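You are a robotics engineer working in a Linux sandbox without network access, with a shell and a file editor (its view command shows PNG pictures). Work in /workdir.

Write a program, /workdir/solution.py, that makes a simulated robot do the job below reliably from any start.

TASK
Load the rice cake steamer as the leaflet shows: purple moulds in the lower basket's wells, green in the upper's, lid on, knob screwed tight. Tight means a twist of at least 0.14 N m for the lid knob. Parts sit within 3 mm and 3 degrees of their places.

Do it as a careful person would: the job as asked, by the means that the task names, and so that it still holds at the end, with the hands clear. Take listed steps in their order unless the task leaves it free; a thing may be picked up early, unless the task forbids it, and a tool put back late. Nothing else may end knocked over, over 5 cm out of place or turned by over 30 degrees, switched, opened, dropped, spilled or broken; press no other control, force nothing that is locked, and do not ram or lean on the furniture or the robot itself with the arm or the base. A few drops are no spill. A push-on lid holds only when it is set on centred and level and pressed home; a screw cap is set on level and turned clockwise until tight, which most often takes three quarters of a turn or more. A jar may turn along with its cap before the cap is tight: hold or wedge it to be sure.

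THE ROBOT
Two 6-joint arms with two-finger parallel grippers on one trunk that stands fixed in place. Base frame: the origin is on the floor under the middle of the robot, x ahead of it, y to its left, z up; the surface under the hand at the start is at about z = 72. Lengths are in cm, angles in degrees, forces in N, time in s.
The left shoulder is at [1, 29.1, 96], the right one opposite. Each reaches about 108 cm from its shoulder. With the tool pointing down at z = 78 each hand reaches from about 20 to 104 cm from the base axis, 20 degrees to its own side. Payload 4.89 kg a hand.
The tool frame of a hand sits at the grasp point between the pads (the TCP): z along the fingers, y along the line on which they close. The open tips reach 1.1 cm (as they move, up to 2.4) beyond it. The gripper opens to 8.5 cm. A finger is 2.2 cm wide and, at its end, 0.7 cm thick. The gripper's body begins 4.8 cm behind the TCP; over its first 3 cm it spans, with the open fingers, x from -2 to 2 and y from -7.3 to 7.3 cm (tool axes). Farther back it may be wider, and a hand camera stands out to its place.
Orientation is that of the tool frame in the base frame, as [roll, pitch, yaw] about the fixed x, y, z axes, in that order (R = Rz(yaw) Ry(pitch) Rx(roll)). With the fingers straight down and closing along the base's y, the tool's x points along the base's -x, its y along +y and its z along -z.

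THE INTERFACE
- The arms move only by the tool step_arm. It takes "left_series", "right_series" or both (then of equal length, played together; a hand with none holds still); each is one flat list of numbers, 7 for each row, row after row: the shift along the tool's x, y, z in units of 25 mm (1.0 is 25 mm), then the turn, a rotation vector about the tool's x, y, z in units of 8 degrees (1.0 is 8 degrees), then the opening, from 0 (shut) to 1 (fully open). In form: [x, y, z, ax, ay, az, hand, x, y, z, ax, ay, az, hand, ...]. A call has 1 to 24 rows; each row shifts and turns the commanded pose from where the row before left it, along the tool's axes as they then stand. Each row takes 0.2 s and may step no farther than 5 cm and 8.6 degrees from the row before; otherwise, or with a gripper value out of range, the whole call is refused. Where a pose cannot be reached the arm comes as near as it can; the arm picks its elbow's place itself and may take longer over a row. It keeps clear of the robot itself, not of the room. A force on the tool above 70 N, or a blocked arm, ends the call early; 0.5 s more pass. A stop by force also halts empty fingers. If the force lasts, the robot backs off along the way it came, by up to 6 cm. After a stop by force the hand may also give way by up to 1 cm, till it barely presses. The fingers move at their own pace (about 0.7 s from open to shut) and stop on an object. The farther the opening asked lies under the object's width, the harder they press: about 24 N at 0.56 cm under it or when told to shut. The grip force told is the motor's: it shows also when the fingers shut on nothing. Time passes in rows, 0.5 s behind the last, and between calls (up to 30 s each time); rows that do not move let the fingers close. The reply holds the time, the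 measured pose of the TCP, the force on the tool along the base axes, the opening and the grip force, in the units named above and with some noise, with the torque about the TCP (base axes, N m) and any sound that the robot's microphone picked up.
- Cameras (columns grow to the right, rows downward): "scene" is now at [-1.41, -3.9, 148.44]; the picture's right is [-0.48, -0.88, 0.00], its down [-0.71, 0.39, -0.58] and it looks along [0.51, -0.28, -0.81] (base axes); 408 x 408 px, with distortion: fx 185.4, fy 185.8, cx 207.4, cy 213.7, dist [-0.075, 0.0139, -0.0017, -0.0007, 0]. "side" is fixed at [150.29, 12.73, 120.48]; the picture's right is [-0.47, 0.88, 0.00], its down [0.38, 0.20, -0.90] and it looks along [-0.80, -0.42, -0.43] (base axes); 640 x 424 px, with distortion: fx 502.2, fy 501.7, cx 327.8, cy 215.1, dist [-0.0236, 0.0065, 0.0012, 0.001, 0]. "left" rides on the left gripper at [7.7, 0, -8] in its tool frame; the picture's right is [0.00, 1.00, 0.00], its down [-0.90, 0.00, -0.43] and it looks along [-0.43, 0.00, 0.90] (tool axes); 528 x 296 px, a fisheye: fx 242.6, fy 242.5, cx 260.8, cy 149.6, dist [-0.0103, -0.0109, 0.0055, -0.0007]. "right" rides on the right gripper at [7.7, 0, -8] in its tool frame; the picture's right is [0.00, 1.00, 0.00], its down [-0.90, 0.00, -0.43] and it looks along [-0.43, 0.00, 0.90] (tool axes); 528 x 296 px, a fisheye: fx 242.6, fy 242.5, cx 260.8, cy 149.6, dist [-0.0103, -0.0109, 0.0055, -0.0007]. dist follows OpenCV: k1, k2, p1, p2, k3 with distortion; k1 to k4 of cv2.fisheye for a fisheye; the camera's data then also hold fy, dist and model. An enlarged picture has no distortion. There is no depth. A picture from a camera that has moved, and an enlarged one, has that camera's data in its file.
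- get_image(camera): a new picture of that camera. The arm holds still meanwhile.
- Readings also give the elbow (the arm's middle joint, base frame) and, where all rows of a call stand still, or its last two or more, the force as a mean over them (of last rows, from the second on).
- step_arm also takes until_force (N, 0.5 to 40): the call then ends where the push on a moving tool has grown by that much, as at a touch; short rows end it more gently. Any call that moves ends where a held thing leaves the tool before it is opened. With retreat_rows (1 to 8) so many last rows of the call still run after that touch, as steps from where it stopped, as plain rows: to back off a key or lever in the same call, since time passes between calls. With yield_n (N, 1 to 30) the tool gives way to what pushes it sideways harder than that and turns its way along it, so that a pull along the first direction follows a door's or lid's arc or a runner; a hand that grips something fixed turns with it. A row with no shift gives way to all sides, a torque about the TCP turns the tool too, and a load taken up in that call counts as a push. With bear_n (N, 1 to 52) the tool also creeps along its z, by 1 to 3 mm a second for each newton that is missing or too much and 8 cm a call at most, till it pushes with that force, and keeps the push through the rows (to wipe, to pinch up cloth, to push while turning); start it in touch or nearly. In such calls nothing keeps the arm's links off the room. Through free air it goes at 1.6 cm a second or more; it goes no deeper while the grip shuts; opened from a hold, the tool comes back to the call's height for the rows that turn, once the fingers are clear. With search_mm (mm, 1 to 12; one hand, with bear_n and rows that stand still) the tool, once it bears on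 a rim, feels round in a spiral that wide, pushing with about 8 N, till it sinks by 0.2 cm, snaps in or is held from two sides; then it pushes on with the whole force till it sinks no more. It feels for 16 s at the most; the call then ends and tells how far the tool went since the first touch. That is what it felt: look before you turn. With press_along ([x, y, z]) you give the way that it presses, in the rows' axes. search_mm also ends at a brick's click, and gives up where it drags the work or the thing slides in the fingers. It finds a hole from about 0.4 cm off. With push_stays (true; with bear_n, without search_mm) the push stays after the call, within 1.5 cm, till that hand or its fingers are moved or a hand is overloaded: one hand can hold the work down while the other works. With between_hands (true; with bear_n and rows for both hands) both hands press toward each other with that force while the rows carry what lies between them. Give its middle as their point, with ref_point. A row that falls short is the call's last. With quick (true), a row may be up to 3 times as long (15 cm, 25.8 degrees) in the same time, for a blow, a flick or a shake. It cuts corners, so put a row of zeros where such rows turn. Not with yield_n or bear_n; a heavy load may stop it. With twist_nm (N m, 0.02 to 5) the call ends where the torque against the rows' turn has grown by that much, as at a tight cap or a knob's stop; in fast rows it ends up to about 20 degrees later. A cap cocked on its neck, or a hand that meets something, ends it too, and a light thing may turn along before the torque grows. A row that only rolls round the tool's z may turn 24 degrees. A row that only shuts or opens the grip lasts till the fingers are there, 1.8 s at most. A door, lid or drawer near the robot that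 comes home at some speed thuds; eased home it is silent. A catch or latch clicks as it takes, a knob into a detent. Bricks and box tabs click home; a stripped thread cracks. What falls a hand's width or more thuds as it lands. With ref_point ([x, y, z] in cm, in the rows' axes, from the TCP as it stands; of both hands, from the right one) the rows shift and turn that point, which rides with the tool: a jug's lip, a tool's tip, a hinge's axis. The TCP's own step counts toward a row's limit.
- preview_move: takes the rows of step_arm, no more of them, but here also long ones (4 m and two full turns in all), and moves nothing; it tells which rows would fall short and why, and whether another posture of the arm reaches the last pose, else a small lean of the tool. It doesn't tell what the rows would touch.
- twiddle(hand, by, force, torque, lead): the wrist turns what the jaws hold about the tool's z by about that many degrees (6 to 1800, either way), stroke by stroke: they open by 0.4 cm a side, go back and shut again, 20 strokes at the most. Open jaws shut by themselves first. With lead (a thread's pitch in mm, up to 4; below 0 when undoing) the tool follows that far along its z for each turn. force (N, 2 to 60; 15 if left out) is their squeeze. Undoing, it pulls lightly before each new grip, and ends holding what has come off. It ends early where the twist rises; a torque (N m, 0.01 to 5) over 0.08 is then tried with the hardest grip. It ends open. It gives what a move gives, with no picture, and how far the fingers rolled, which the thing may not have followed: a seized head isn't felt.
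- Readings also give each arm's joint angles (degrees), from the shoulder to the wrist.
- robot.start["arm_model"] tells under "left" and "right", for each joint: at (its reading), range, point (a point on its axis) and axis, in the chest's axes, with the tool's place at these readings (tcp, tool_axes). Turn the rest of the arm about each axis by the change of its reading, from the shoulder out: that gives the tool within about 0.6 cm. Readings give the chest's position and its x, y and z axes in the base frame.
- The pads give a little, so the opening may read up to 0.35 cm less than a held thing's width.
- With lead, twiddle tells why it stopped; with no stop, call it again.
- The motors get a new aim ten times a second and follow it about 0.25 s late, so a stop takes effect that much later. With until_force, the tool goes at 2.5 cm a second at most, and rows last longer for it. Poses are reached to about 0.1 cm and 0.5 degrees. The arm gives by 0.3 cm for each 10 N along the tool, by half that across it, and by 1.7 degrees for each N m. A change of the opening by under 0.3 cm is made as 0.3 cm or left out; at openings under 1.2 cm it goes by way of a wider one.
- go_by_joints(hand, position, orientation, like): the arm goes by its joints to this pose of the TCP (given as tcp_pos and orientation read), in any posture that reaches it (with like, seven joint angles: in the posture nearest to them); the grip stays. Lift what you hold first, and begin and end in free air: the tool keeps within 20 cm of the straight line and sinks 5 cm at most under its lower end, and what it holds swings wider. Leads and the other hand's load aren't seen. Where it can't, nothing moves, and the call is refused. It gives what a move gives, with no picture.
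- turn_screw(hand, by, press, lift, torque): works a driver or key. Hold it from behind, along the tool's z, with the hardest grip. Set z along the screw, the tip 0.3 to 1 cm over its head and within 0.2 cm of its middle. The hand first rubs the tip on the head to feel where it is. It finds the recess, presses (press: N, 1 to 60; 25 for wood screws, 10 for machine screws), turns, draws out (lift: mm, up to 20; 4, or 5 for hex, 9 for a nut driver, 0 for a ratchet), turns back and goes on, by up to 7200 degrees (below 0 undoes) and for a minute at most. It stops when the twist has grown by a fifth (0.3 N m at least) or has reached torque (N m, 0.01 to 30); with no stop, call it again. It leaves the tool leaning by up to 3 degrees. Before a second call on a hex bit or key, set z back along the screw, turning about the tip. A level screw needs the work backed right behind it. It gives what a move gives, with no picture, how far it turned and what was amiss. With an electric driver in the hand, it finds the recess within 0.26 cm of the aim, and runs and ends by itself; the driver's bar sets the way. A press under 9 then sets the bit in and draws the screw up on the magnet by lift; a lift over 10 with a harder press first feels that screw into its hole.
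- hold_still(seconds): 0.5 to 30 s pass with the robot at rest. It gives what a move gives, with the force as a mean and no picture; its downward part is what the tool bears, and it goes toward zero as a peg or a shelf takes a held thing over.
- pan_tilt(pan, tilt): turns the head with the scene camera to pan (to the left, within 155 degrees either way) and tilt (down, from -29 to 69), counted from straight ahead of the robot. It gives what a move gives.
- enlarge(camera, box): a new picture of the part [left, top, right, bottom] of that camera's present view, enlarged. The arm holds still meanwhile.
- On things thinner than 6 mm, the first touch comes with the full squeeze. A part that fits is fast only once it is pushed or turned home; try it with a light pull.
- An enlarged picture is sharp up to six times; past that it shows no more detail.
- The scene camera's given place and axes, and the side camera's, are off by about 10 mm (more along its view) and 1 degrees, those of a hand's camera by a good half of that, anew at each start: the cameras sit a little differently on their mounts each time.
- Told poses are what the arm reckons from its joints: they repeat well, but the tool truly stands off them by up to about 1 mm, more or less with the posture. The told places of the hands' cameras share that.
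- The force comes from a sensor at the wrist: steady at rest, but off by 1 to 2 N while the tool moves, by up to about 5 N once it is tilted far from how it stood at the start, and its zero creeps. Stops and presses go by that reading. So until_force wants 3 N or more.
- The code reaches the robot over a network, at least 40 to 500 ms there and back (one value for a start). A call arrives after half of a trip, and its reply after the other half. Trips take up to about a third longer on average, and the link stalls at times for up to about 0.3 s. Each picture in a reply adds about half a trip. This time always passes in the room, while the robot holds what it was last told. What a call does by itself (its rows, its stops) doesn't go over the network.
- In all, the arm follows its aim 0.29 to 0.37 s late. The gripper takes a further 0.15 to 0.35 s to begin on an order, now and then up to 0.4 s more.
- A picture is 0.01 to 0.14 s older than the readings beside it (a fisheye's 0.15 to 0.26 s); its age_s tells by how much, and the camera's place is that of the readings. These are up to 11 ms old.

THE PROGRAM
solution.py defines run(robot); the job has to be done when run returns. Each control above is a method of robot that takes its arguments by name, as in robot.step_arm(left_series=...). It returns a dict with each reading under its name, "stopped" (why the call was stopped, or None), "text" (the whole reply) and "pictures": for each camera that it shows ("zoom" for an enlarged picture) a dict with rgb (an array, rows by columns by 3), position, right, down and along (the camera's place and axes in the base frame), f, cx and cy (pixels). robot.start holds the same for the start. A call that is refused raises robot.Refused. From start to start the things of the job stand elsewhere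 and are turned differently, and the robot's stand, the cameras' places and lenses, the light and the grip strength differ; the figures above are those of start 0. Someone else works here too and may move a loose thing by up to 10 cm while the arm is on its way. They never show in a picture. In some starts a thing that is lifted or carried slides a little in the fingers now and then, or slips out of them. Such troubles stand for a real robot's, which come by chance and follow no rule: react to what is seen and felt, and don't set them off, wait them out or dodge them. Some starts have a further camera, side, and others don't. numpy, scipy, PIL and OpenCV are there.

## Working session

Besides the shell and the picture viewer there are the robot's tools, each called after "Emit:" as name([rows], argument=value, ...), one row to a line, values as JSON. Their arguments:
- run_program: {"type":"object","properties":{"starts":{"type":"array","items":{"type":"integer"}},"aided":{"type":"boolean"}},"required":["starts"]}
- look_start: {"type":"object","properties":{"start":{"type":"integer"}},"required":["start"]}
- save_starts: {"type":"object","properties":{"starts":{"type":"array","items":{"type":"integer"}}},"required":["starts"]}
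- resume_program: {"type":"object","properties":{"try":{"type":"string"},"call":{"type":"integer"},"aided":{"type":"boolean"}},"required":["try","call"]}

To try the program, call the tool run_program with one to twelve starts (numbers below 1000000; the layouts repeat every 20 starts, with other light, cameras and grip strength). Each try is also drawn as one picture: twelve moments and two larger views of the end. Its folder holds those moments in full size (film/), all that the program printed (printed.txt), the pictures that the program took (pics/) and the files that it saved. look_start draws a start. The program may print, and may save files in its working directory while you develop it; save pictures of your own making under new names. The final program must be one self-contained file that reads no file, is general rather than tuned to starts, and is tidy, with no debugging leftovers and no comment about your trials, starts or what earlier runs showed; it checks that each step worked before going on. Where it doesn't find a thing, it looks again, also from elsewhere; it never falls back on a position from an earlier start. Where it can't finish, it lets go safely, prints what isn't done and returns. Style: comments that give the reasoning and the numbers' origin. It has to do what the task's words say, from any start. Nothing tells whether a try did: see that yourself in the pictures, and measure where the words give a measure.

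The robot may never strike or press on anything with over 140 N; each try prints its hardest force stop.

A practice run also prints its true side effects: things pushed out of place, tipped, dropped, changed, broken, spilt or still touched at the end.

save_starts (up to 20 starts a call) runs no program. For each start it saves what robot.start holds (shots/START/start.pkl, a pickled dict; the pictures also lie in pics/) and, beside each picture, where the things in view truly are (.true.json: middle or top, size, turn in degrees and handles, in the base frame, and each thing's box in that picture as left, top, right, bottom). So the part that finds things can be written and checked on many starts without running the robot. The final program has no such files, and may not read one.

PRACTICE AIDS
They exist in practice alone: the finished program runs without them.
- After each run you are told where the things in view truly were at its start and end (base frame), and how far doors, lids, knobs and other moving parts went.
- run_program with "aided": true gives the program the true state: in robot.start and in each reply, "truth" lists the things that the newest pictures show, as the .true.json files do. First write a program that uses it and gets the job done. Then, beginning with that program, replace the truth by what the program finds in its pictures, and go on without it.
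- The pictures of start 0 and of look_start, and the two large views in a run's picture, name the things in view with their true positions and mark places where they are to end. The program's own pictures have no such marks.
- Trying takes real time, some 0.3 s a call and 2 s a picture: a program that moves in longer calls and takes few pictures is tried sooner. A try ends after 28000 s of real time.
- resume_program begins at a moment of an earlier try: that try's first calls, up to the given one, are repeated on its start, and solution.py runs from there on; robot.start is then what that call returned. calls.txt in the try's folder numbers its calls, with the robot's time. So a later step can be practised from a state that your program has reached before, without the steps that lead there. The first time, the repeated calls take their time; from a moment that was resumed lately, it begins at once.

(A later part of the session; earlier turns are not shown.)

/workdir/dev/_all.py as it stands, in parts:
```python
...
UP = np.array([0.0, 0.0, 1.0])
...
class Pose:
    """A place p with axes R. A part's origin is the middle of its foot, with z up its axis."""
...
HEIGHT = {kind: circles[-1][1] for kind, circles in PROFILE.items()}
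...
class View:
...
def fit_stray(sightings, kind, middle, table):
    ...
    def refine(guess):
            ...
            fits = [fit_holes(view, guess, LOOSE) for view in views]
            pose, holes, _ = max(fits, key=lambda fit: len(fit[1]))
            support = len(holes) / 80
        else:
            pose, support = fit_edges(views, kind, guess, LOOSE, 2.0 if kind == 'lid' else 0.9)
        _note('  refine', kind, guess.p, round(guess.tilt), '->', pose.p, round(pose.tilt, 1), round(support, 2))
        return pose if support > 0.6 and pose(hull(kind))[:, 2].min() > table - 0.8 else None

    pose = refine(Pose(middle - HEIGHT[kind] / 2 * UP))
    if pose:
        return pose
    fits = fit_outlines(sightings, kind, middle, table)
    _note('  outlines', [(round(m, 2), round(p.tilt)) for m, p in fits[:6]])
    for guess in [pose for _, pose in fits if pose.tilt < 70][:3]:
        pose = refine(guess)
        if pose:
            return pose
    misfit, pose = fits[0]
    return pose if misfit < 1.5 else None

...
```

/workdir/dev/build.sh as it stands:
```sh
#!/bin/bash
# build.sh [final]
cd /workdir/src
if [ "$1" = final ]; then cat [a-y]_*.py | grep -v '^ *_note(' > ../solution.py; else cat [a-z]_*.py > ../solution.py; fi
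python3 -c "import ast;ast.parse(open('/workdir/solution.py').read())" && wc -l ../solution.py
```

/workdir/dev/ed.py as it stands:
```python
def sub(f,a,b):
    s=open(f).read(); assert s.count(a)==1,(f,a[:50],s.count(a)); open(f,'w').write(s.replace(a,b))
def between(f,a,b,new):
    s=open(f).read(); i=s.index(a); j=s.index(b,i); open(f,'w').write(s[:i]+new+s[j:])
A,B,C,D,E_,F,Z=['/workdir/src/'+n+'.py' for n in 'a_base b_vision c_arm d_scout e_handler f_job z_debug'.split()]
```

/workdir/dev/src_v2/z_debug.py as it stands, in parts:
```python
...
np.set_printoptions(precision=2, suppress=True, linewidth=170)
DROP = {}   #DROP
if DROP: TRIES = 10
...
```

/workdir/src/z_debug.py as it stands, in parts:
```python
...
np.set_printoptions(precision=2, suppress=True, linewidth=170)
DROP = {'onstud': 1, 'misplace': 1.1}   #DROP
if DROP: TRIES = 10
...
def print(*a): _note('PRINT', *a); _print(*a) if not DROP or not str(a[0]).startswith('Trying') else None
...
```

View /workdir/m.png

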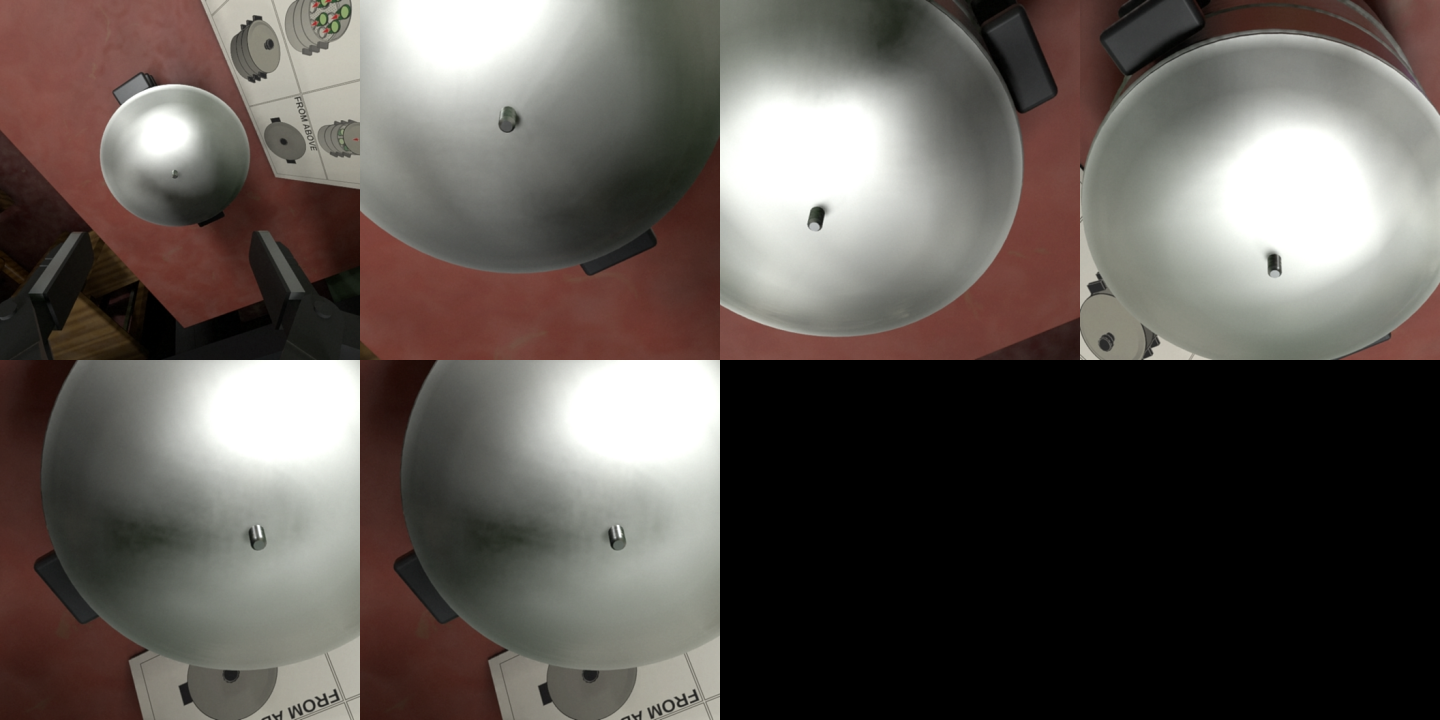

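```bash
cd /workdir/dev; python3 - <<'E'
from ed import *
sub(B,'''    pose = refine(Pose(middle - HEIGHT[kind] / 2 * UP))
    if pose:
        return pose
''','''    pose = refine(Pose(middle - HEIGHT[kind] / 2 * UP))
    if pose or kind == 'knob':      # on the dome, a dark patch without edges is a reflection
        return pose
''')
sub(Z,"DROP = {'onstud': 1, 'misplace': 1.1}   #DROP","DROP = {}   #DROP")
E
./build.sh
```

```text
2173 ../solution.py
```

Emit:
run_program(starts=[500,501,502,503,504,505,506,507,508,509,510,511])

```text
start 500: the program ran to its end; ended at 705 s after 323 calls; force stops 0; side effects: none; picture: runs/049_start500/film.png
truly, at the start (base frame, cm): steamer pot middle [72.0, -32.7, 74.7], turned -180.0 degrees; steamer basket middle [96.0, -35.2, 74.4], turned 146.0 degrees; purple cake mould middle [84.6, -13.8, 73.4], turned 46.0 degrees; purple cake mould middle [92.3, -18.4, 73.4], turned 155.0 degrees; purple cake mould middle [61.3, -17.7, 73.4], turned -158.0 degrees; purple cake mould middle [70.8, -12.0, 73.4], turned -73.0 degrees; purple cake mould middle [54.3, -18.4, 73.4], turned -86.0 degrees; steamer basket middle [47.6, -35.7, 74.4], turned -145.0 degrees; green cake mould middle [53.9, -12.3, 73.4], turned -174.0 degrees; green cake mould middle [74.6, -20.6, 73.4], turned 90.0 degrees; green cake mould middle [29.7, -17.2, 73.4], turned 1.0 degrees; green cake mould middle [35.8, -14.7, 73.4], turned 57.0 degrees; green cake mould middle [45.3, -12.5, 73.4], turned -64.0 degrees; steamer lid middle [107.1, -18.6, 73.9], turned 176.0 degrees; lid knob middle [43.6, -53.0, 73.4], turned 131.0 degrees; steamer leaflet middle [73.1, -54.2, 85.3], turned 180.0 degrees
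truly, at the end (base frame, cm): steamer pot middle [72.0, -32.7, 74.7], turned 180.0 degrees; steamer basket middle [72.0, -32.6, 79.1], turned -180.0 degrees; purple cake mould middle [76.4, -34.1, 78.5], turned -74.0 degrees; purple cake mould middle [72.0, -37.3, 78.5], turned 134.0 degrees; purple cake mould middle [69.2, -28.9, 78.5], turned -88.0 degrees; purple cake mould middle [74.7, -28.9, 78.5], turned -14.0 degrees; purple cake mould middle [67.6, -34.1, 78.5], turned 176.0 degrees; steamer basket middle [72.0, -32.8, 83.2], turned -180.0 degrees; green cake mould middle [76.3, -34.1, 82.6], turned -74.0 degrees; green cake mould middle [71.9, -37.4, 82.6], turned 80.0 degrees; green cake mould middle [67.6, -34.1, 82.6], turned -129.0 degrees; green cake mould middle [69.2, -28.9, 82.6], turned 127.0 degrees; green cake mould middle [74.7, -28.9, 82.6], turned 6.0 degrees; steamer lid middle [72.0, -32.7, 86.8], turned 176.0 degrees; lid knob middle [72.0, -32.7, 89.1], turned 39.0 degrees; steamer leaflet middle [73.1, -54.2, 85.3], turned 180.0 degrees
Trying again: the fingers missed the purple mould.
The knob is tight at 0.24 N m.
The steamer is loaded and closed.

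start 501: the program ran to its end; ended at 671 s after 334 calls; force stops 0; side effects: none; picture: runs/049_start501/film.png
truly, at the start (base frame, cm): steamer pot middle [72.0, -32.7, 74.7], turned -180.0 degrees; steamer basket middle [95.5, -35.8, 74.4], turned 140.0 degrees; purple cake mould middle [62.0, -12.8, 73.4], turned 79.0 degrees; purple cake mould middle [78.4, -13.1, 73.4], turned -64.0 degrees; purple cake mould middle [94.4, -12.8, 73.4], turned -48.0 degrees; purple cake mould middle [68.3, -18.7, 73.4], turned -180.0 degrees; purple cake mould middle [55.5, -13.1, 73.4], turned -83.0 degrees; steamer basket middle [48.4, -32.9, 74.4], turned -149.0 degrees; green cake mould middle [29.9, -16.9, 73.4], turned 10.0 degrees; green cake mould middle [78.0, -19.3, 73.4], turned 97.0 degrees; green cake mould middle [30.3, -38.2, 73.4], turned -104.0 degrees; green cake mould middle [46.3, -12.0, 73.4], turned -9.0 degrees; green cake mould middle [30.1, -31.0, 73.4], turned -36.0 degrees; steamer lid middle [109.2, -20.0, 73.9], turned -179.0 degrees; lid knob middle [37.3, -15.2, 73.4], turned -79.0 degrees; steamer leaflet middle [72.0, -53.9, 85.3], turned -180.0 degrees
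truly, at the end (base frame, cm): steamer pot middle [72.0, -32.7, 74.7], turned 180.0 degrees; steamer basket middle [71.9, -32.7, 79.1], turned -180.0 degrees; purple cake mould middle [69.2, -28.9, 78.5], turned 160.0 degrees; purple cake mould middle [76.4, -34.1, 78.5], turned 177.0 degrees; purple cake mould middle [72.0, -37.3, 78.5], turned -109.0 degrees; purple cake mould middle [74.7, -29.0, 78.5], turned 110.0 degrees; purple cake mould middle [67.6, -34.1, 78.5], turned -23.0 degrees; steamer basket middle [72.0, -32.8, 83.2], turned 180.0 degrees; green cake mould middle [74.7, -28.9, 82.6], turned 80.0 degrees; green cake mould middle [72.0, -37.3, 82.6], turned 77.0 degrees; green cake mould middle [67.7, -34.1, 82.6], turned -84.0 degrees; green cake mould middle [76.5, -34.1, 82.6], turned 49.0 degrees; green cake mould middle [69.4, -28.9, 82.6], turned -146.0 degrees; steamer lid middle [72.0, -32.7, 86.8], turned 179.0 degrees; lid knob middle [72.0, -32.7, 89.1], turned -173.0 degrees; steamer leaflet middle [72.0, -53.9, 85.3], turned -180.0 degrees
The knob is tight at 0.22 N m.
The steamer is loaded and closed.

start 502: the program ran to its end; ended at 704 s after 358 calls; force stops 0; side effects: none; picture: runs/049_start502/film.png
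truly, at the start (base frame, cm): steamer pot middle [72.0, -32.7, 74.7], turned -180.0 degrees; steamer basket middle [96.6, -34.9, 74.4], turned 146.0 degrees; purple cake mould middle [78.3, -17.5, 73.4], turned 80.0 degrees; purple cake mould middle [84.6, -17.4, 73.4], turned 78.0 degrees; purple cake mould middle [96.2, -11.1, 73.4], turned -146.0 degrees; purple cake mould middle [70.5, -18.5, 73.4], turned -167.0 degrees; purple cake mould middle [86.1, -10.3, 73.4], turned -97.0 degrees; steamer basket middle [48.5, -35.9, 74.4], turned -142.0 degrees; green cake mould middle [53.5, -15.7, 73.4], turned 17.0 degrees; green cake mould middle [63.1, -11.9, 73.4], turned -48.0 degrees; green cake mould middle [34.1, -18.0, 73.4], turned -13.0 degrees; green cake mould middle [33.1, -54.5, 73.4], turned -32.0 degrees; green cake mould middle [70.4, -11.6, 73.4], turned -17.0 degrees; steamer lid middle [109.2, -17.6, 73.9], turned 178.0 degrees; lid knob middle [30.9, -25.0, 73.4], turned 139.0 degrees; steamer leaflet middle [72.0, -53.8, 85.3], turned -180.0 degrees
truly, at the end (base frame, cm): steamer pot middle [72.0, -32.7, 74.7], turned 180.0 degrees; steamer basket middle [72.0, -32.7, 79.1], turned -180.0 degrees; purple cake mould middle [69.3, -28.9, 78.5], turned 151.0 degrees; purple cake mould middle [74.8, -28.9, 78.5], turned -32.0 degrees; purple cake mould middle [72.1, -37.3, 78.5], turned 164.0 degrees; purple cake mould middle [67.6, -34.1, 78.5], turned 82.0 degrees; purple cake mould middle [76.4, -34.0, 78.5], turned 133.0 degrees; steamer basket middle [72.0, -32.7, 83.2], turned -180.0 degrees; green cake mould middle [74.8, -28.9, 82.6], turned -96.0 degrees; green cake mould middle [76.4, -34.1, 82.6], turned 4.0 degrees; green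 cake mould middle [69.3, -28.9, 82.6], turned 39.0 degrees; green cake mould middle [67.7, -34.1, 82.6], turned 58.0 degrees; green cake mould middle [72.0, -37.3, 82.6], turned -47.0 degrees; steamer lid middle [72.0, -32.7, 86.8], turned -167.0 degrees; lid knob middle [72.0, -32.7, 89.1], turned -53.0 degrees; steamer leaflet middle [72.0, -53.8, 85.3], turned -180.0 degrees
Trying again: the lid slipped from the fingers.
The knob is tight at 0.24 N m.
The steamer is loaded and closed.

start 503: the program ran to its end; ended at 676 s after 331 calls; force stops 0; side effects: none; picture: runs/049_start503/film.png
truly, at the start (base frame, cm): steamer pot middle [72.0, -32.7, 74.7], turned -180.0 degrees; steamer basket middle [95.2, -35.9, 74.4], turned 142.0 degrees; purple cake mould middle [87.8, -12.6, 73.4], turned -118.0 degrees; purple cake mould middle [90.0, -18.9, 73.4], turned 180.0 degrees; purple cake mould middle [59.0, -11.8, 73.4], turned -173.0 degrees; purple cake mould middle [67.1, -11.7, 73.4], turned 172.0 degrees; purple cake mould middle [72.7, -19.3, 73.4], turned 172.0 degrees; steamer basket middle [47.7, -35.5, 74.4], turned -147.0 degrees; green cake mould middle [39.3, -13.9, 73.4], turned 130.0 degrees; green cake mould middle [55.1, -18.2, 73.4], turned -47.0 degrees; green cake mould middle [30.0, -22.8, 73.4], turned -15.0 degrees; green cake mould middle [30.7, -33.1, 73.4], turned 175.0 degrees; green cake mould middle [74.7, -11.4, 73.4], turned 165.0 degrees; steamer lid middle [108.7, -17.7, 73.9], turned 178.0 degrees; lid knob middle [45.8, -14.9, 73.4], turned -131.0 degrees
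truly, at the end (base frame, cm): steamer pot middle [72.0, -32.7, 74.7], turned 180.0 degrees; steamer basket middle [72.0, -32.6, 79.1], turned -180.0 degrees; purple cake mould middle [76.5, -34.1, 78.5], turned 122.0 degrees; purple cake mould middle [72.0, -37.3, 78.5], turned 159.0 degrees; purple cake mould middle [67.6, -34.1, 78.5], turned -123.0 degrees; purple cake mould middle [69.3, -28.9, 78.5], turned -128.0 degrees; purple cake mould middle [74.8, -28.8, 78.5], turned 143.0 degrees; steamer basket middle [72.0, -32.6, 83.2], turned -180.0 degrees; green cake mould middle [74.8, -28.8, 82.6], turned -160.0 degrees; green cake mould middle [76.5, -34.1, 82.6], turned 13.0 degrees; green cake mould middle [69.4, -28.8, 82.6], turned 44.0 degrees; green cake mould middle [67.7, -34.1, 82.6], turned -175.0 degrees; green cake mould middle [72.0, -37.3, 82.6], turned 135.0 degrees; steamer lid middle [72.0, -32.7, 86.8], turned 177.0 degrees; lid knob middle [72.0, -32.7, 89.1], turned 157.0 degrees; steamer leaflet middle [77.7, -54.7, 85.3], turned -180.0 degrees
The knob is tight at 0.27 N m.
The steamer is loaded and closed.

start 504: the program ran to its end; ended at 673 s after 321 calls; force stops 0; side effects: none; picture: runs/049_start504/film.png
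truly, at the start (base frame, cm): steamer pot middle [72.0, -32.7, 74.7], turned -180.0 degrees; steamer basket middle [96.5, -35.2, 74.4], turned 140.0 degrees; purple cake mould middle [72.6, -12.1, 73.4], turned -112.0 degrees; purple cake mould middle [93.3, -16.4, 73.4], turned 138.0 degrees; purple cake mould middle [75.7, -19.2, 73.4], turned -58.0 degrees; purple cake mould middle [84.5, -12.8, 73.4], turned -98.0 degrees; purple cake mould middle [55.5, -15.8, 73.4], turned -162.0 degrees; steamer basket middle [48.5, -35.9, 74.4], turned -142.0 degrees; green cake mould middle [30.9, -14.0, 73.4], turned 138.0 degrees; green cake mould middle [62.2, -12.6, 73.4], turned 119.0 degrees; green cake mould middle [43.5, -18.0, 73.4], turned 152.0 degrees; green cake mould middle [30.7, -32.2, 73.4], turned -80.0 degrees; green cake mould middle [39.2, -10.8, 73.4], turned 150.0 degrees; steamer lid middle [107.2, -19.7, 73.9], turned -180.0 degrees; lid knob middle [28.9, -23.8, 73.4], turned -107.0 degrees; steamer leaflet middle [72.0, -53.8, 85.3], turned -180.0 degrees
truly, at the end (base frame, cm): steamer pot middle [72.0, -32.7, 74.7], turned 180.0 degrees; steamer basket middle [72.1, -32.6, 79.1], turned -180.0 degrees; purple cake mould middle [69.3, -28.9, 78.5], turned -42.0 degrees; purple cake mould middle [72.1, -37.3, 78.5], turned 117.0 degrees; purple cake mould middle [74.8, -28.9, 78.5], turned -99.0 degrees; purple cake mould middle [76.4, -34.1, 78.5], turned 141.0 degrees; purple cake mould middle [67.6, -34.1, 78.5], turned -105.0 degrees; steamer basket middle [72.1, -32.7, 83.2], turned -180.0 degrees; green cake mould middle [69.4, -28.8, 82.6], turned -163.0 degrees; green cake mould middle [72.0, -37.2, 82.6], turned 159.0 degrees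; green cake mould middle [74.8, -28.9, 82.6], turned -138.0 degrees; green cake mould middle [67.6, -34.1, 82.6], turned -71.0 degrees; green cake mould middle [76.4, -34.1, 82.6], turned 51.0 degrees; steamer lid middle [72.1, -32.7, 86.8], turned 175.0 degrees; lid knob middle [72.1, -32.7, 89.1], turned -166.0 degrees; steamer leaflet middle [72.0, -53.8, 85.3], turned -180.0 degrees
Trying again: the fingers met something above the green mould.
The knob is tight at 0.26 N m.
The steamer is loaded and closed.

start 505: the program ran to its end; ended at 572 s after 308 calls; force stops 0; side effects: none; picture: runs/049_start505/film.png
truly, at the start (base frame, cm): steamer pot middle [72.0, -32.7, 74.7], turned -180.0 degrees; steamer basket middle [96.8, -35.6, 74.4], turned 142.0 degrees; purple cake mould middle [78.9, -18.3, 73.4], turned -84.0 degrees; purple cake mould middle [89.4, -13.6, 73.4], turned -162.0 degrees; purple cake mould middle [56.5, -12.5, 73.4], turned 155.0 degrees; purple cake mould middle [64.3, -17.8, 73.4], turned -121.0 degrees; purple cake mould middle [71.7, -12.0, 73.4], turned -63.0 degrees; steamer basket middle [48.5, -35.9, 74.4], turned -142.0 degrees; green cake mould middle [40.1, -17.2, 73.4], turned 98.0 degrees; green cake mould middle [40.1, -8.2, 73.4], turned -75.0 degrees; green cake mould middle [49.6, -11.3, 73.4], turned 1.0 degrees; green cake mould middle [31.1, -18.4, 73.4], turned -69.0 degrees; green cake mould middle [47.9, -17.3, 73.4], turned -160.0 degrees; steamer lid middle [107.3, -18.1, 73.9], turned 176.0 degrees; lid knob middle [31.3, -39.3, 73.4], turned -170.0 degrees; steamer leaflet middle [72.4, -54.4, 85.3], turned -180.0 degrees
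truly, at the end (base frame, cm): steamer pot middle [72.0, -32.7, 74.7], turned 180.0 degrees; steamer basket middle [72.0, -32.7, 79.1], turned -180.0 degrees; purple cake mould middle [76.5, -34.2, 78.5], turned 157.0 degrees; purple cake mould middle [72.1, -37.3, 78.5], turned 167.0 degrees; purple cake mould middle [67.6, -34.3, 78.5], turned -155.0 degrees; purple cake mould middle [69.3, -29.0, 78.5], turned -62.0 degrees; purple cake mould middle [74.7, -29.0, 78.5], turned -174.0 degrees; steamer basket middle [72.1, -32.8, 83.2], turned 180.0 degrees; green cake mould middle [69.3, -29.0, 82.6], turned -23.0 degrees; green cake mould middle [74.9, -29.0, 82.6], turned -15.0 degrees; green cake mould middle [72.1, -37.3, 82.6], turned 50.0 degrees; green cake mould middle [67.6, -34.3, 82.6], turned -19.0 degrees; green cake mould middle [76.5, -34.2, 82.6], turned 100.0 degrees; steamer lid middle [72.1, -32.8, 86.8], turned 174.0 degrees; lid knob middle [72.1, -32.8, 89.1], turned 130.0 degrees; steamer leaflet middle [72.4, -54.4, 85.3], turned -180.0 degrees
The knob is tight at 0.24 N m.
The steamer is loaded and closed.

start 506: the program ran to its end; ended at 769 s after 331 calls; force stops 0; side effects: none; picture: runs/049_start506/film.png
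truly, at the start (base frame, cm): steamer pot middle [72.0, -32.7, 74.7], turned -180.0 degrees; steamer basket middle [95.2, -35.9, 74.4], turned 142.0 degrees; purple cake mould middle [74.0, -11.0, 73.4], turned -30.0 degrees; purple cake mould middle [88.6, -19.0, 73.4], turned -10.0 degrees; purple cake mould middle [80.7, -14.4, 73.4], turned 167.0 degrees; purple cake mould middle [95.2, -15.7, 73.4], turned -27.0 degrees; purple cake mould middle [64.7, -17.2, 73.4], turned -166.0 degrees; steamer basket middle [48.5, -35.9, 74.4], turned -142.0 degrees; green cake mould middle [37.0, -13.0, 73.4], turned 130.0 degrees; green cake mould middle [67.2, -9.9, 73.4], turned 55.0 degrees; green cake mould middle [28.7, -12.9, 73.4], turned -55.0 degrees; green cake mould middle [56.5, -18.0, 73.4], turned 146.0 degrees; green cake mould middle [71.2, -19.4, 73.4], turned 11.0 degrees; steamer lid middle [108.9, -18.6, 73.9], turned -176.0 degrees; lid knob middle [29.8, -27.6, 73.4], turned 126.0 degrees; steamer leaflet middle [72.5, -54.2, 85.3], turned 179.0 degrees
truly, at the end (base frame, cm): steamer pot middle [72.0, -32.7, 74.7], turned 180.0 degrees; steamer basket middle [72.0, -32.7, 79.1], turned -180.0 degrees; purple cake mould middle [69.2, -28.9, 78.5], turned -120.0 degrees; purple cake mould middle [76.4, -34.1, 78.5], turned -120.0 degrees; purple cake mould middle [74.8, -29.0, 78.5], turned -144.0 degrees; purple cake mould middle [72.0, -37.2, 78.5], turned -77.0 degrees; purple cake mould middle [67.6, -34.2, 78.5], turned -116.0 degrees; steamer basket middle [72.0, -32.7, 83.2], turned -180.0 degrees; green cake mould middle [69.3, -28.9, 82.6], turned -160.0 degrees; green cake mould middle [72.0, -37.3, 82.6], turned 22.0 degrees;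 green cake mould middle [67.7, -34.1, 82.6], turned 165.0 degrees; green cake mould middle [74.8, -28.9, 82.6], turned -164.0 degrees; green cake mould middle [76.5, -34.1, 82.6], turned 101.0 degrees; steamer lid middle [72.1, -32.8, 86.8], turned -174.0 degrees; lid knob middle [72.1, -32.8, 89.1], turned 64.0 degrees; steamer leaflet middle [72.5, -54.2, 85.3], turned 179.0 degrees
The knob is tight at 0.23 N m.
The steamer is loaded and closed.

start 507: the program ran to its end; ended at 639 s after 307 calls; force stops 0; side effects: none; picture: runs/049_start507/film.png
truly, at the start (base frame, cm): steamer pot middle [72.0, -32.7, 74.7], turned -180.0 degrees; steamer basket middle [96.6, -35.6, 74.4], turned 148.0 degrees; purple cake mould middle [86.2, -18.1, 73.4], turned 166.0 degrees; purple cake mould middle [76.0, -11.1, 73.4], turned -61.0 degrees; purple cake mould middle [67.5, -13.6, 73.4], turned -123.0 degrees; purple cake mould middle [76.4, -19.9, 73.4], turned -121.0 degrees; purple cake mould middle [57.6, -15.9, 73.4], turned -132.0 degrees; steamer basket middle [48.5, -35.9, 74.4], turned -142.0 degrees; green cake mould middle [36.6, -10.4, 73.4], turned -49.0 degrees; green cake mould middle [30.5, -42.1, 73.4], turned -156.0 degrees; green cake mould middle [43.7, -14.2, 73.4], turned -117.0 degrees; green cake mould middle [29.1, -10.6, 73.4], turned -126.0 degrees; green cake mould middle [49.9, -13.0, 73.4], turned 177.0 degrees; steamer lid middle [105.6, -18.5, 73.9], turned -180.0 degrees; lid knob middle [29.9, -34.4, 73.4], turned 0.0 degrees; steamer leaflet middle [72.0, -53.8, 85.3], turned -180.0 degrees
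truly, at the end (base frame, cm): steamer pot middle [72.0, -32.7, 74.7], turned 180.0 degrees; steamer basket middle [72.0, -32.6, 79.1], turned 180.0 degrees; purple cake mould middle [72.1, -37.3, 78.5], turned 146.0 degrees; purple cake mould middle [76.5, -34.1, 78.5], turned 179.0 degrees; purple cake mould middle [69.4, -29.0, 78.5], turned -53.0 degrees; purple cake mould middle [74.8, -28.9, 78.5], turned -131.0 degrees; purple cake mould middle [67.7, -34.2, 78.5], turned 98.0 degrees; steamer basket middle [72.0, -32.7, 83.2], turned 180.0 degrees; green cake mould middle [74.7, -28.9, 82.6], turned -169.0 degrees; green cake mould middle [67.6, -34.1, 82.6], turned -116.0 degrees; green cake mould middle [76.5, -34.1, 82.6], turned -37.0 degrees; green cake mould middle [69.3, -29.0, 82.6], turned -76.0 degrees; green cake mould middle [72.1, -37.3, 82.6], turned -142.0 degrees; steamer lid middle [72.1, -32.7, 86.8], turned 176.0 degrees; lid knob middle [72.1, -32.7, 89.1], turned -64.0 degrees; steamer leaflet middle [72.0, -53.8, 85.3], turned -180.0 degrees
The knob is tight at 0.23 N m.
The steamer is loaded and closed.

start 508: the program ran to its end; ended at 779 s after 356 calls; force stops 0; side effects: none; picture: runs/049_start508/film.png
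truly, at the start (base frame, cm): steamer pot middle [72.0, -32.7, 74.7], turned -180.0 degrees; steamer basket middle [98.7, -34.3, 74.4], turned 135.0 degrees; purple cake mould middle [81.8, -14.7, 73.4], turned 81.0 degrees; purple cake mould middle [75.3, -11.1, 73.4], turned -10.0 degrees; purple cake mould middle [93.7, -14.9, 73.4], turned -21.0 degrees; purple cake mould middle [74.8, -18.5, 73.4], turned 72.0 degrees; purple cake mould middle [39.3, -10.5, 73.4], turned 12.0 degrees; steamer basket middle [46.3, -32.7, 74.4], turned -153.0 degrees; green cake mould middle [26.5, -17.9, 73.4], turned 111.0 degrees; green cake mould middle [67.7, -18.4, 73.4], turned 85.0 degrees; green cake mould middle [49.4, -12.5, 73.4], turned 111.0 degrees; green cake mould middle [26.5, -32.4, 73.4], turned -149.0 degrees; green cake mould middle [27.5, -10.4, 73.4], turned 156.0 degrees; steamer lid middle [107.2, -19.6, 73.9], turned -180.0 degrees; lid knob middle [29.2, -25.1, 73.4], turned 125.0 degrees; steamer leaflet middle [72.0, -53.8, 85.3], turned -180.0 degrees
truly, at the end (base frame, cm): steamer pot middle [72.0, -32.7, 74.7], turned 180.0 degrees; steamer basket middle [72.0, -32.7, 79.1], turned -180.0 degrees; purple cake mould middle [76.4, -34.2, 78.5], turned -40.0 degrees; purple cake mould middle [74.7, -29.1, 78.5], turned -38.0 degrees; purple cake mould middle [72.0, -37.3, 78.5], turned -51.0 degrees; purple cake mould middle [69.3, -29.1, 78.5], turned 151.0 degrees; purple cake mould middle [67.6, -34.2, 78.5], turned 57.0 degrees; steamer basket middle [71.9, -32.8, 83.2], turned -180.0 degrees; green cake mould middle [69.2, -29.0, 82.6], turned 171.0 degrees; green cake mould middle [72.0, -37.4, 82.6], turned 24.0 degrees; green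 cake mould middle [76.4, -34.2, 82.6], turned 171.0 degrees; green cake mould middle [67.6, -34.3, 82.6], turned -179.0 degrees; green cake mould middle [74.6, -29.0, 82.6], turned -144.0 degrees; steamer lid middle [72.0, -32.9, 86.8], turned 176.0 degrees; lid knob middle [72.0, -32.9, 89.1], turned 24.0 degrees; steamer leaflet middle [72.0, -53.8, 85.3], turned -180.0 degrees
Trying again: the fingers missed the purple mould.
Trying again: the basket slipped from the fingers.
The knob is tight at 0.23 N m.
The steamer is loaded and closed.

start 509: the program ran to its end; ended at 724 s after 331 calls; force stops 0; side effects: none; picture: runs/049_start509/film.png
truly, at the start (base frame, cm): steamer pot middle [72.0, -27.7, 74.7], turned -180.0 degrees; steamer basket middle [98.1, -30.5, 74.4], turned 140.0 degrees; purple cake mould middle [88.7, -12.9, 73.4], turned 74.0 degrees; purple cake mould middle [72.5, -11.2, 73.4], turned 82.0 degrees; purple cake mould middle [55.0, -12.9, 73.4], turned 16.0 degrees; purple cake mould middle [78.8, -10.0, 73.4], turned 94.0 degrees; purple cake mould middle [62.3, -14.2, 73.4], turned 174.0 degrees; steamer basket middle [48.5, -30.9, 74.4], turned -142.0 degrees; green cake mould middle [35.0, -9.9, 73.4], turned -18.0 degrees; green cake mould middle [42.2, -12.9, 73.4], turned 45.0 degrees; green cake mould middle [65.6, -7.3, 73.4], turned 29.0 degrees; green cake mould middle [28.3, -8.3, 73.4], turned -25.0 degrees; green cake mould middle [57.2, -6.3, 73.4], turned 168.0 degrees; steamer lid middle [107.6, -13.3, 73.9], turned -176.0 degrees; lid knob middle [31.0, -34.0, 73.4], turned -133.0 degrees; steamer leaflet middle [72.0, -48.8, 85.3], turned -180.0 degrees
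truly, at the end (base frame, cm): steamer pot middle [72.0, -27.7, 74.7], turned 180.0 degrees; steamer basket middle [72.1, -27.6, 79.1], turned 180.0 degrees; purple cake mould middle [72.1, -32.3, 78.5], turned 54.0 degrees; purple cake mould middle [74.8, -23.9, 78.5], turned -38.0 degrees; purple cake mould middle [67.6, -29.1, 78.5], turned 76.0 degrees; purple cake mould middle [76.5, -29.1, 78.5], turned 124.0 degrees; purple cake mould middle [69.4, -23.9, 78.5], turned 63.0 degrees; steamer basket middle [72.0, -27.7, 83.2], turned 179.0 degrees; green cake mould middle [69.4, -23.9, 82.6], turned 12.0 degrees; green cake mould middle [74.9, -23.9, 82.6], turned 115.0 degrees; green cake mould middle [72.1, -32.2, 82.6], turned -2.0 degrees; green cake mould middle [67.7, -29.0, 82.6], turned -166.0 degrees; green cake mould middle [76.5, -29.1, 82.6], turned -133.0 degrees; steamer lid middle [72.0, -27.7, 86.8], turned 171.0 degrees; lid knob middle [72.0, -27.7, 89.1], turned 139.0 degrees; steamer leaflet middle [72.0, -48.8, 85.3], turned -180.0 degrees
The knob is tight at 0.23 N m.
The steamer is loaded and closed.

start 510: the program ran to its end; ended at 640 s after 309 calls; force stops 0; side effects: none; picture: runs/049_start510/film.png
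truly, at the start (base frame, cm): steamer pot middle [72.0, -32.7, 74.7], turned -180.0 degrees; steamer basket middle [99.5, -35.1, 74.4], turned 154.0 degrees; purple cake mould middle [86.6, -19.2, 73.4], turned 89.0 degrees; purple cake mould middle [93.1, -12.6, 73.4], turned 155.0 degrees; purple cake mould middle [80.9, -13.0, 73.4], turned 165.0 degrees; purple cake mould middle [50.5, -15.4, 73.4], turned 40.0 degrees; purple cake mould middle [67.7, -17.4, 73.4], turned 165.0 degrees; steamer basket middle [48.3, -33.4, 74.4], turned -147.0 degrees; green cake mould middle [29.5, -24.9, 73.4], turned 88.0 degrees; green cake mould middle [42.0, -13.0, 73.4], turned 107.0 degrees; green cake mould middle [61.2, -15.6, 73.4], turned -155.0 degrees; green cake mould middle [32.4, -13.1, 73.4], turned 147.0 degrees; green cake mould middle [63.8, -9.4, 73.4], turned -3.0 degrees; steamer lid middle [107.2, -19.7, 73.9], turned -180.0 degrees; lid knob middle [30.8, -45.2, 73.4], turned -169.0 degrees; steamer leaflet middle [72.0, -53.8, 85.3], turned -180.0 degrees
truly, at the end (base frame, cm): steamer pot middle [72.0, -32.7, 74.7], turned 180.0 degrees; steamer basket middle [72.0, -32.7, 79.1], turned 180.0 degrees; purple cake mould middle [76.4, -34.1, 78.5], turned -21.0 degrees; purple cake mould middle [72.0, -37.2, 78.5], turned -175.0 degrees; purple cake mould middle [74.8, -28.9, 78.5], turned 54.0 degrees; purple cake mould middle [67.6, -34.1, 78.5], turned -90.0 degrees; purple cake mould middle [69.3, -28.9, 78.5], turned -165.0 degrees; steamer basket middle [72.1, -32.6, 83.2], turned 180.0 degrees; green cake mould middle [67.7, -34.1, 82.6], turned 148.0 degrees; green cake mould middle [74.8, -28.8, 82.6], turned 167.0 degrees; green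 cake mould middle [76.5, -34.1, 82.6], turned -75.0 degrees; green cake mould middle [69.3, -29.0, 82.6], turned 37.0 degrees; green cake mould middle [72.1, -37.3, 82.6], turned 37.0 degrees; steamer lid middle [72.0, -32.7, 86.8], turned 171.0 degrees; lid knob middle [72.0, -32.7, 89.1], turned 121.0 degrees; steamer leaflet middle [72.0, -53.8, 85.3], turned -180.0 degrees
The knob is tight at 0.22 N m.
The steamer is loaded and closed.

start 511: the program ran to its end; ended at 657 s after 307 calls; force stops 0; side effects: none; picture: runs/049_start511/film.png
truly, at the start (base frame, cm): steamer pot middle [72.0, -32.7, 74.7], turned -180.0 degrees; steamer basket middle [95.9, -35.7, 74.4], turned 140.0 degrees; purple cake mould middle [66.2, -16.4, 73.4], turned 175.0 degrees; purple cake mould middle [72.2, -19.4, 73.4], turned -166.0 degrees; purple cake mould middle [72.1, -13.4, 73.4], turned 180.0 degrees; purple cake mould middle [79.0, -11.0, 73.4], turned 7.0 degrees; purple cake mould middle [85.5, -16.9, 73.4], turned -163.0 degrees; steamer basket middle [46.7, -35.4, 74.4], turned -151.0 degrees; green cake mould middle [56.5, -8.7, 73.4], turned 129.0 degrees; green cake mould middle [50.4, -18.7, 73.4], turned -94.0 degrees; green cake mould middle [28.8, -26.6, 73.4], turned -82.0 degrees; green cake mould middle [30.0, -15.3, 73.4], turned 127.0 degrees; green cake mould middle [43.9, -15.9, 73.4], turned -180.0 degrees; steamer lid middle [105.7, -19.2, 73.9], turned 170.0 degrees; lid knob middle [36.9, -12.4, 73.4], turned -153.0 degrees; steamer leaflet middle [72.0, -53.8, 85.3], turned -180.0 degrees
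truly, at the end (base frame, cm): steamer pot middle [72.0, -32.7, 74.7], turned 180.0 degrees; steamer basket middle [72.0, -32.6, 79.1], turned -180.0 degrees; purple cake mould middle [67.7, -34.1, 78.5], turned 45.0 degrees; purple cake mould middle [69.3, -28.9, 78.5], turned -116.0 degrees; purple cake mould middle [74.8, -28.9, 78.5], turned -171.0 degrees; purple cake mould middle [76.4, -34.1, 78.5], turned -112.0 degrees; purple cake mould middle [72.0, -37.3, 78.5], turned 167.0 degrees; steamer basket middle [72.1, -32.7, 83.2], turned -180.0 degrees; green cake mould middle [72.1, -37.3, 82.6], turned 168.0 degrees; green cake mould middle [76.5, -34.1, 82.6], turned -14.0 degrees; green cake mould middle [67.7, -34.1, 82.6], turned -122.0 degrees; green cake mould middle [69.3, -28.9, 82.6], turned -173.0 degrees; green cake mould middle [74.8, -28.9, 82.6], turned -110.0 degrees; steamer lid middle [72.1, -32.8, 86.8], turned 165.0 degrees; lid knob middle [72.1, -32.8, 89.1], turned 113.0 degrees; steamer leaflet middle [72.0, -53.8, 85.3], turned -180.0 degrees
The knob is tight at 0.24 N m.
The steamer is loaded and closed.
```

```bash
cd /workdir; grep -B3 -A4 "met something" runs/049_start504/notes.txt | cut -c1-170; cat > dev/margins.py <<'E'
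import re,sys,glob,numpy as np
from collections import defaultdict
S=defaultdict(list)
for f in sorted(sum((glob.glob(f'/workdir/runs/{r}_*/notes.txt') for r in sys.argv[1:]),[])):
    run=f.split('/')[-2][4:];held=None
    for l in open(f):
        w=l.split(); num=[float(x) for x in re.findall(r'-?\d+\.?\d*',l.split('] ',1)[1])] if '] ' in l else []
        if len(w)<3: continue
        if w[2]=='picked': held=w[3]
        if w[2]=='held':
            if w[4]!='True': print(run,l[:100].strip())
        if w[2]=='lowered' and w[3]!='None' and prev=='held': S['low '+held.replace('green','mould').replace('purple','mould')].append((float(w[3]),run))
        if w[2]=='well': S['well d'].append((round(float(np.linalg.norm(num[:3])),2),run));S['well tilt'].append((num[3],run));S['well sup'].append((num[4],run))
        if w[2]=='knobfit': S['knob z'].append((num[2],run));S['knob sup'].append((round(num[3],2),run))
        if w[2]=='short' or w[2]=='refit' and 'None' in l or w[2]=='STOP' and 'torque grew' not in l: print(run,l[:130].strip())
        prev=w[2]
for k,v in S.items(): v=sorted(v);print(k,len(v),v[:2],v[-3:])
E
python3 dev/margins.py 049
```

```text
[153 t315] refit basket 
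[154 t315] held green True [ 0.04 -0.    4.04] 0.1 
[157 t324] lowered -0.06 [ 0.02 -0.03 -0.06] [0.  0.  0.7]
[163 t336] PRINT Trying again: the fingers met something above the green mould.
[173 t353]   refine green [ 45.4  -12.79  72.04] 0 -> [ 45.38 -12.67  72.07] 0.5 0.83
[173 t353] tracked green [ 39.21 -10.84  73.44] -> [(array([ 45.37, -12.67,  73.44]), '')] 6
[180 t364] picked green [ 45.34 -12.68  72.04]  [-0.06  0.    4.05] 0.1 3.78
[182 t369] refit basket 
start502 [260 t498] STOP stopped in row 6 (right hand): the held thing left the tool; the commanded pose  [] [87.85, -17.78, 86.52] 0.0
start508 [150 t320] STOP stopped in row 4 (right hand): the held thing left the tool; the commanded pose  [] [53.21, -37.37, 80.87] 0.0
low basket 24 [(-0.16, 'start503'), (-0.14, 'start510')] [(-0.01, 'start508'), (-0.0, 'start508'), (0.01, 'start510')]
low mould 120 [(-0.13, 'start503'), (-0.11, 'start503')] [(0.07, 'start508'), (0.07, 'start508'), (0.08, 'start508')]
well d 130 [(0.01, 'start502'), (0.01, 'start507')] [(0.16, 'start500'), (0.16, 'start506'), (0.18, 'start503')]
well tilt 130 [(0.2, 'start502'), (0.2, 'start502')] [(1.7, 'start500'), (1.8, 'start505'), (1.8, 'start505')]
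well sup 130 [(0.84, 'start505'), (0.85, 'start500')] [(0.98, 'start507'), (1.0, 'start503'), (1.0, 'start504')]
low lid 13 [(-0.04, 'start506'), (-0.03, 'start503')] [(0.07, 'start510'), (0.2, 'start508'), (0.33, 'start508')]
low knob 12 [(-0.71, 'start500'), (-0.7, 'start503')] [(-0.1, 'start501'), (-0.04, 'start508'), (-0.03, 'start509')]
knob z 12 [(-0.06, 'start503'), (-0.05, 'start511')] [(0.0, 'start501'), (0.02, 'start508'), (0.03, 'start502')]
knob sup 12 [(0.95, 'start507'), (0.98, 'start506')] [(1.0, 'start508'), (1.0, 'start509'), (1.0, 'start511')]
```

```bash
cd /workdir; grep -A12 "picked lid" runs/049_start508/notes.txt | tail -14 | cut -c1-170; grep survey runs/049_start508/notes.txt;  grep "^\[16[0-3] " runs/049_start504/moves.txt | cut -c1-200; grep -h "held lid" runs/049_*/notes.txt | cut -c1-80
```

```text
[279 t584] picked lid [107.24 -19.57  72.07]  [-2.71  0.    5.01] 32.0 0.56
[281 t588] held lid True [-2.84 -0.07  5.28] 32.5 
[284 t595] lowered 0.33 [0.01 0.07 0.33] [1.6 0.5 1.3]
[287 t598] held lid True [-2.97  0.15  5.21] 32.7 
[290 t604] lowered 0.2 [-0.07  0.    0.2 ] [ 0.7  0.2 -0.9]
[295 t612] refit lid 
[297 t614] refit lid 
[304 t628] picked knob [ 29.18 -25.23  72.07]  [0.12 0.   3.57] 5.9 3.28
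[307 t638] held knob True [0.21 0.   3.49] 5.9 
[310 t644] lowered -0.04 [ 0.01  0.02 -0.04] [0.4 0.1 1. ]
[345 t763] STOP stopped in row 6 (right hand): the torque grew by the amount asked; the commande [] [71.91, -32.81, 91.39] 3.28
[346 t764] screwed 0.23 [ 0.13 -0.17  2.52] [-0.02  0.1   0.25]
[351 t771] refit lid 
[21 t54] survey [0.2  0.32 0.57] [-0.11 -0.15  0.03] 72.07 bbgggggklppppp [ 72.9  -44.66  72.07]
[160 t331.4] 14 {} dz 8.15 [39.24, -10.73, 83.96] F [-0.1, -0.5, 0.4] T [0.06, -0.02, 0.02] w 5.03 | right joints allow a turn about the tool's z of: [60.0, -280.0]
[162 t333.4] 3 {} dz 2.98 [39.23, -10.74, 80.99] F [0.1, -0.4, 0.4] T [0.05, 0.0, 0.01] w 5.03 | right joints allow a turn about the tool's z of: [60.0, -280.0]
[163 t336.3] 10 {'until_force': 6.0} dz 5.00 [39.28, -10.79, 76.81] F [-0.3, -0.2, 0.4] T [-0.01, -0.04, 0.01] w 5.03 | right joints allow a turn about the tool's z of: [60.0, -280.0] / stopped in row
[254 t527] held lid True [-2.7   0.    4.95] 32.3 
[262 t501] held lid True [-1.9  -0.11  5.32] 16.1 
[290 t549] held lid True [-0.01 -0.05  5.41] 0.2 
[262 t509] held lid True [-1.99 -0.    5.24] 15.8 
[252 t505] held lid True [-2.67 -0.03  4.91] 31.9 
[240 t422] held lid True [-2.83  0.03  4.73] 35.8 
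[262 t582] held lid True [-1.99 -0.06  5.3 ] 16.4 
[238 t470] held lid True [-2.51  0.02  5.  ] 27.6 
[281 t588] held lid True [-2.84 -0.07  5.28] 32.5 
[287 t598] held lid True [-2.97  0.15  5.21] 32.7 
[262 t546] held lid True [-1.88 -0.06  5.2 ] 16.2 
[238 t467] held lid True [-2.72  0.03  4.87] 31.7 
[238 t484] held lid True [-2.46 -0.01  5.03] 28.0 
```

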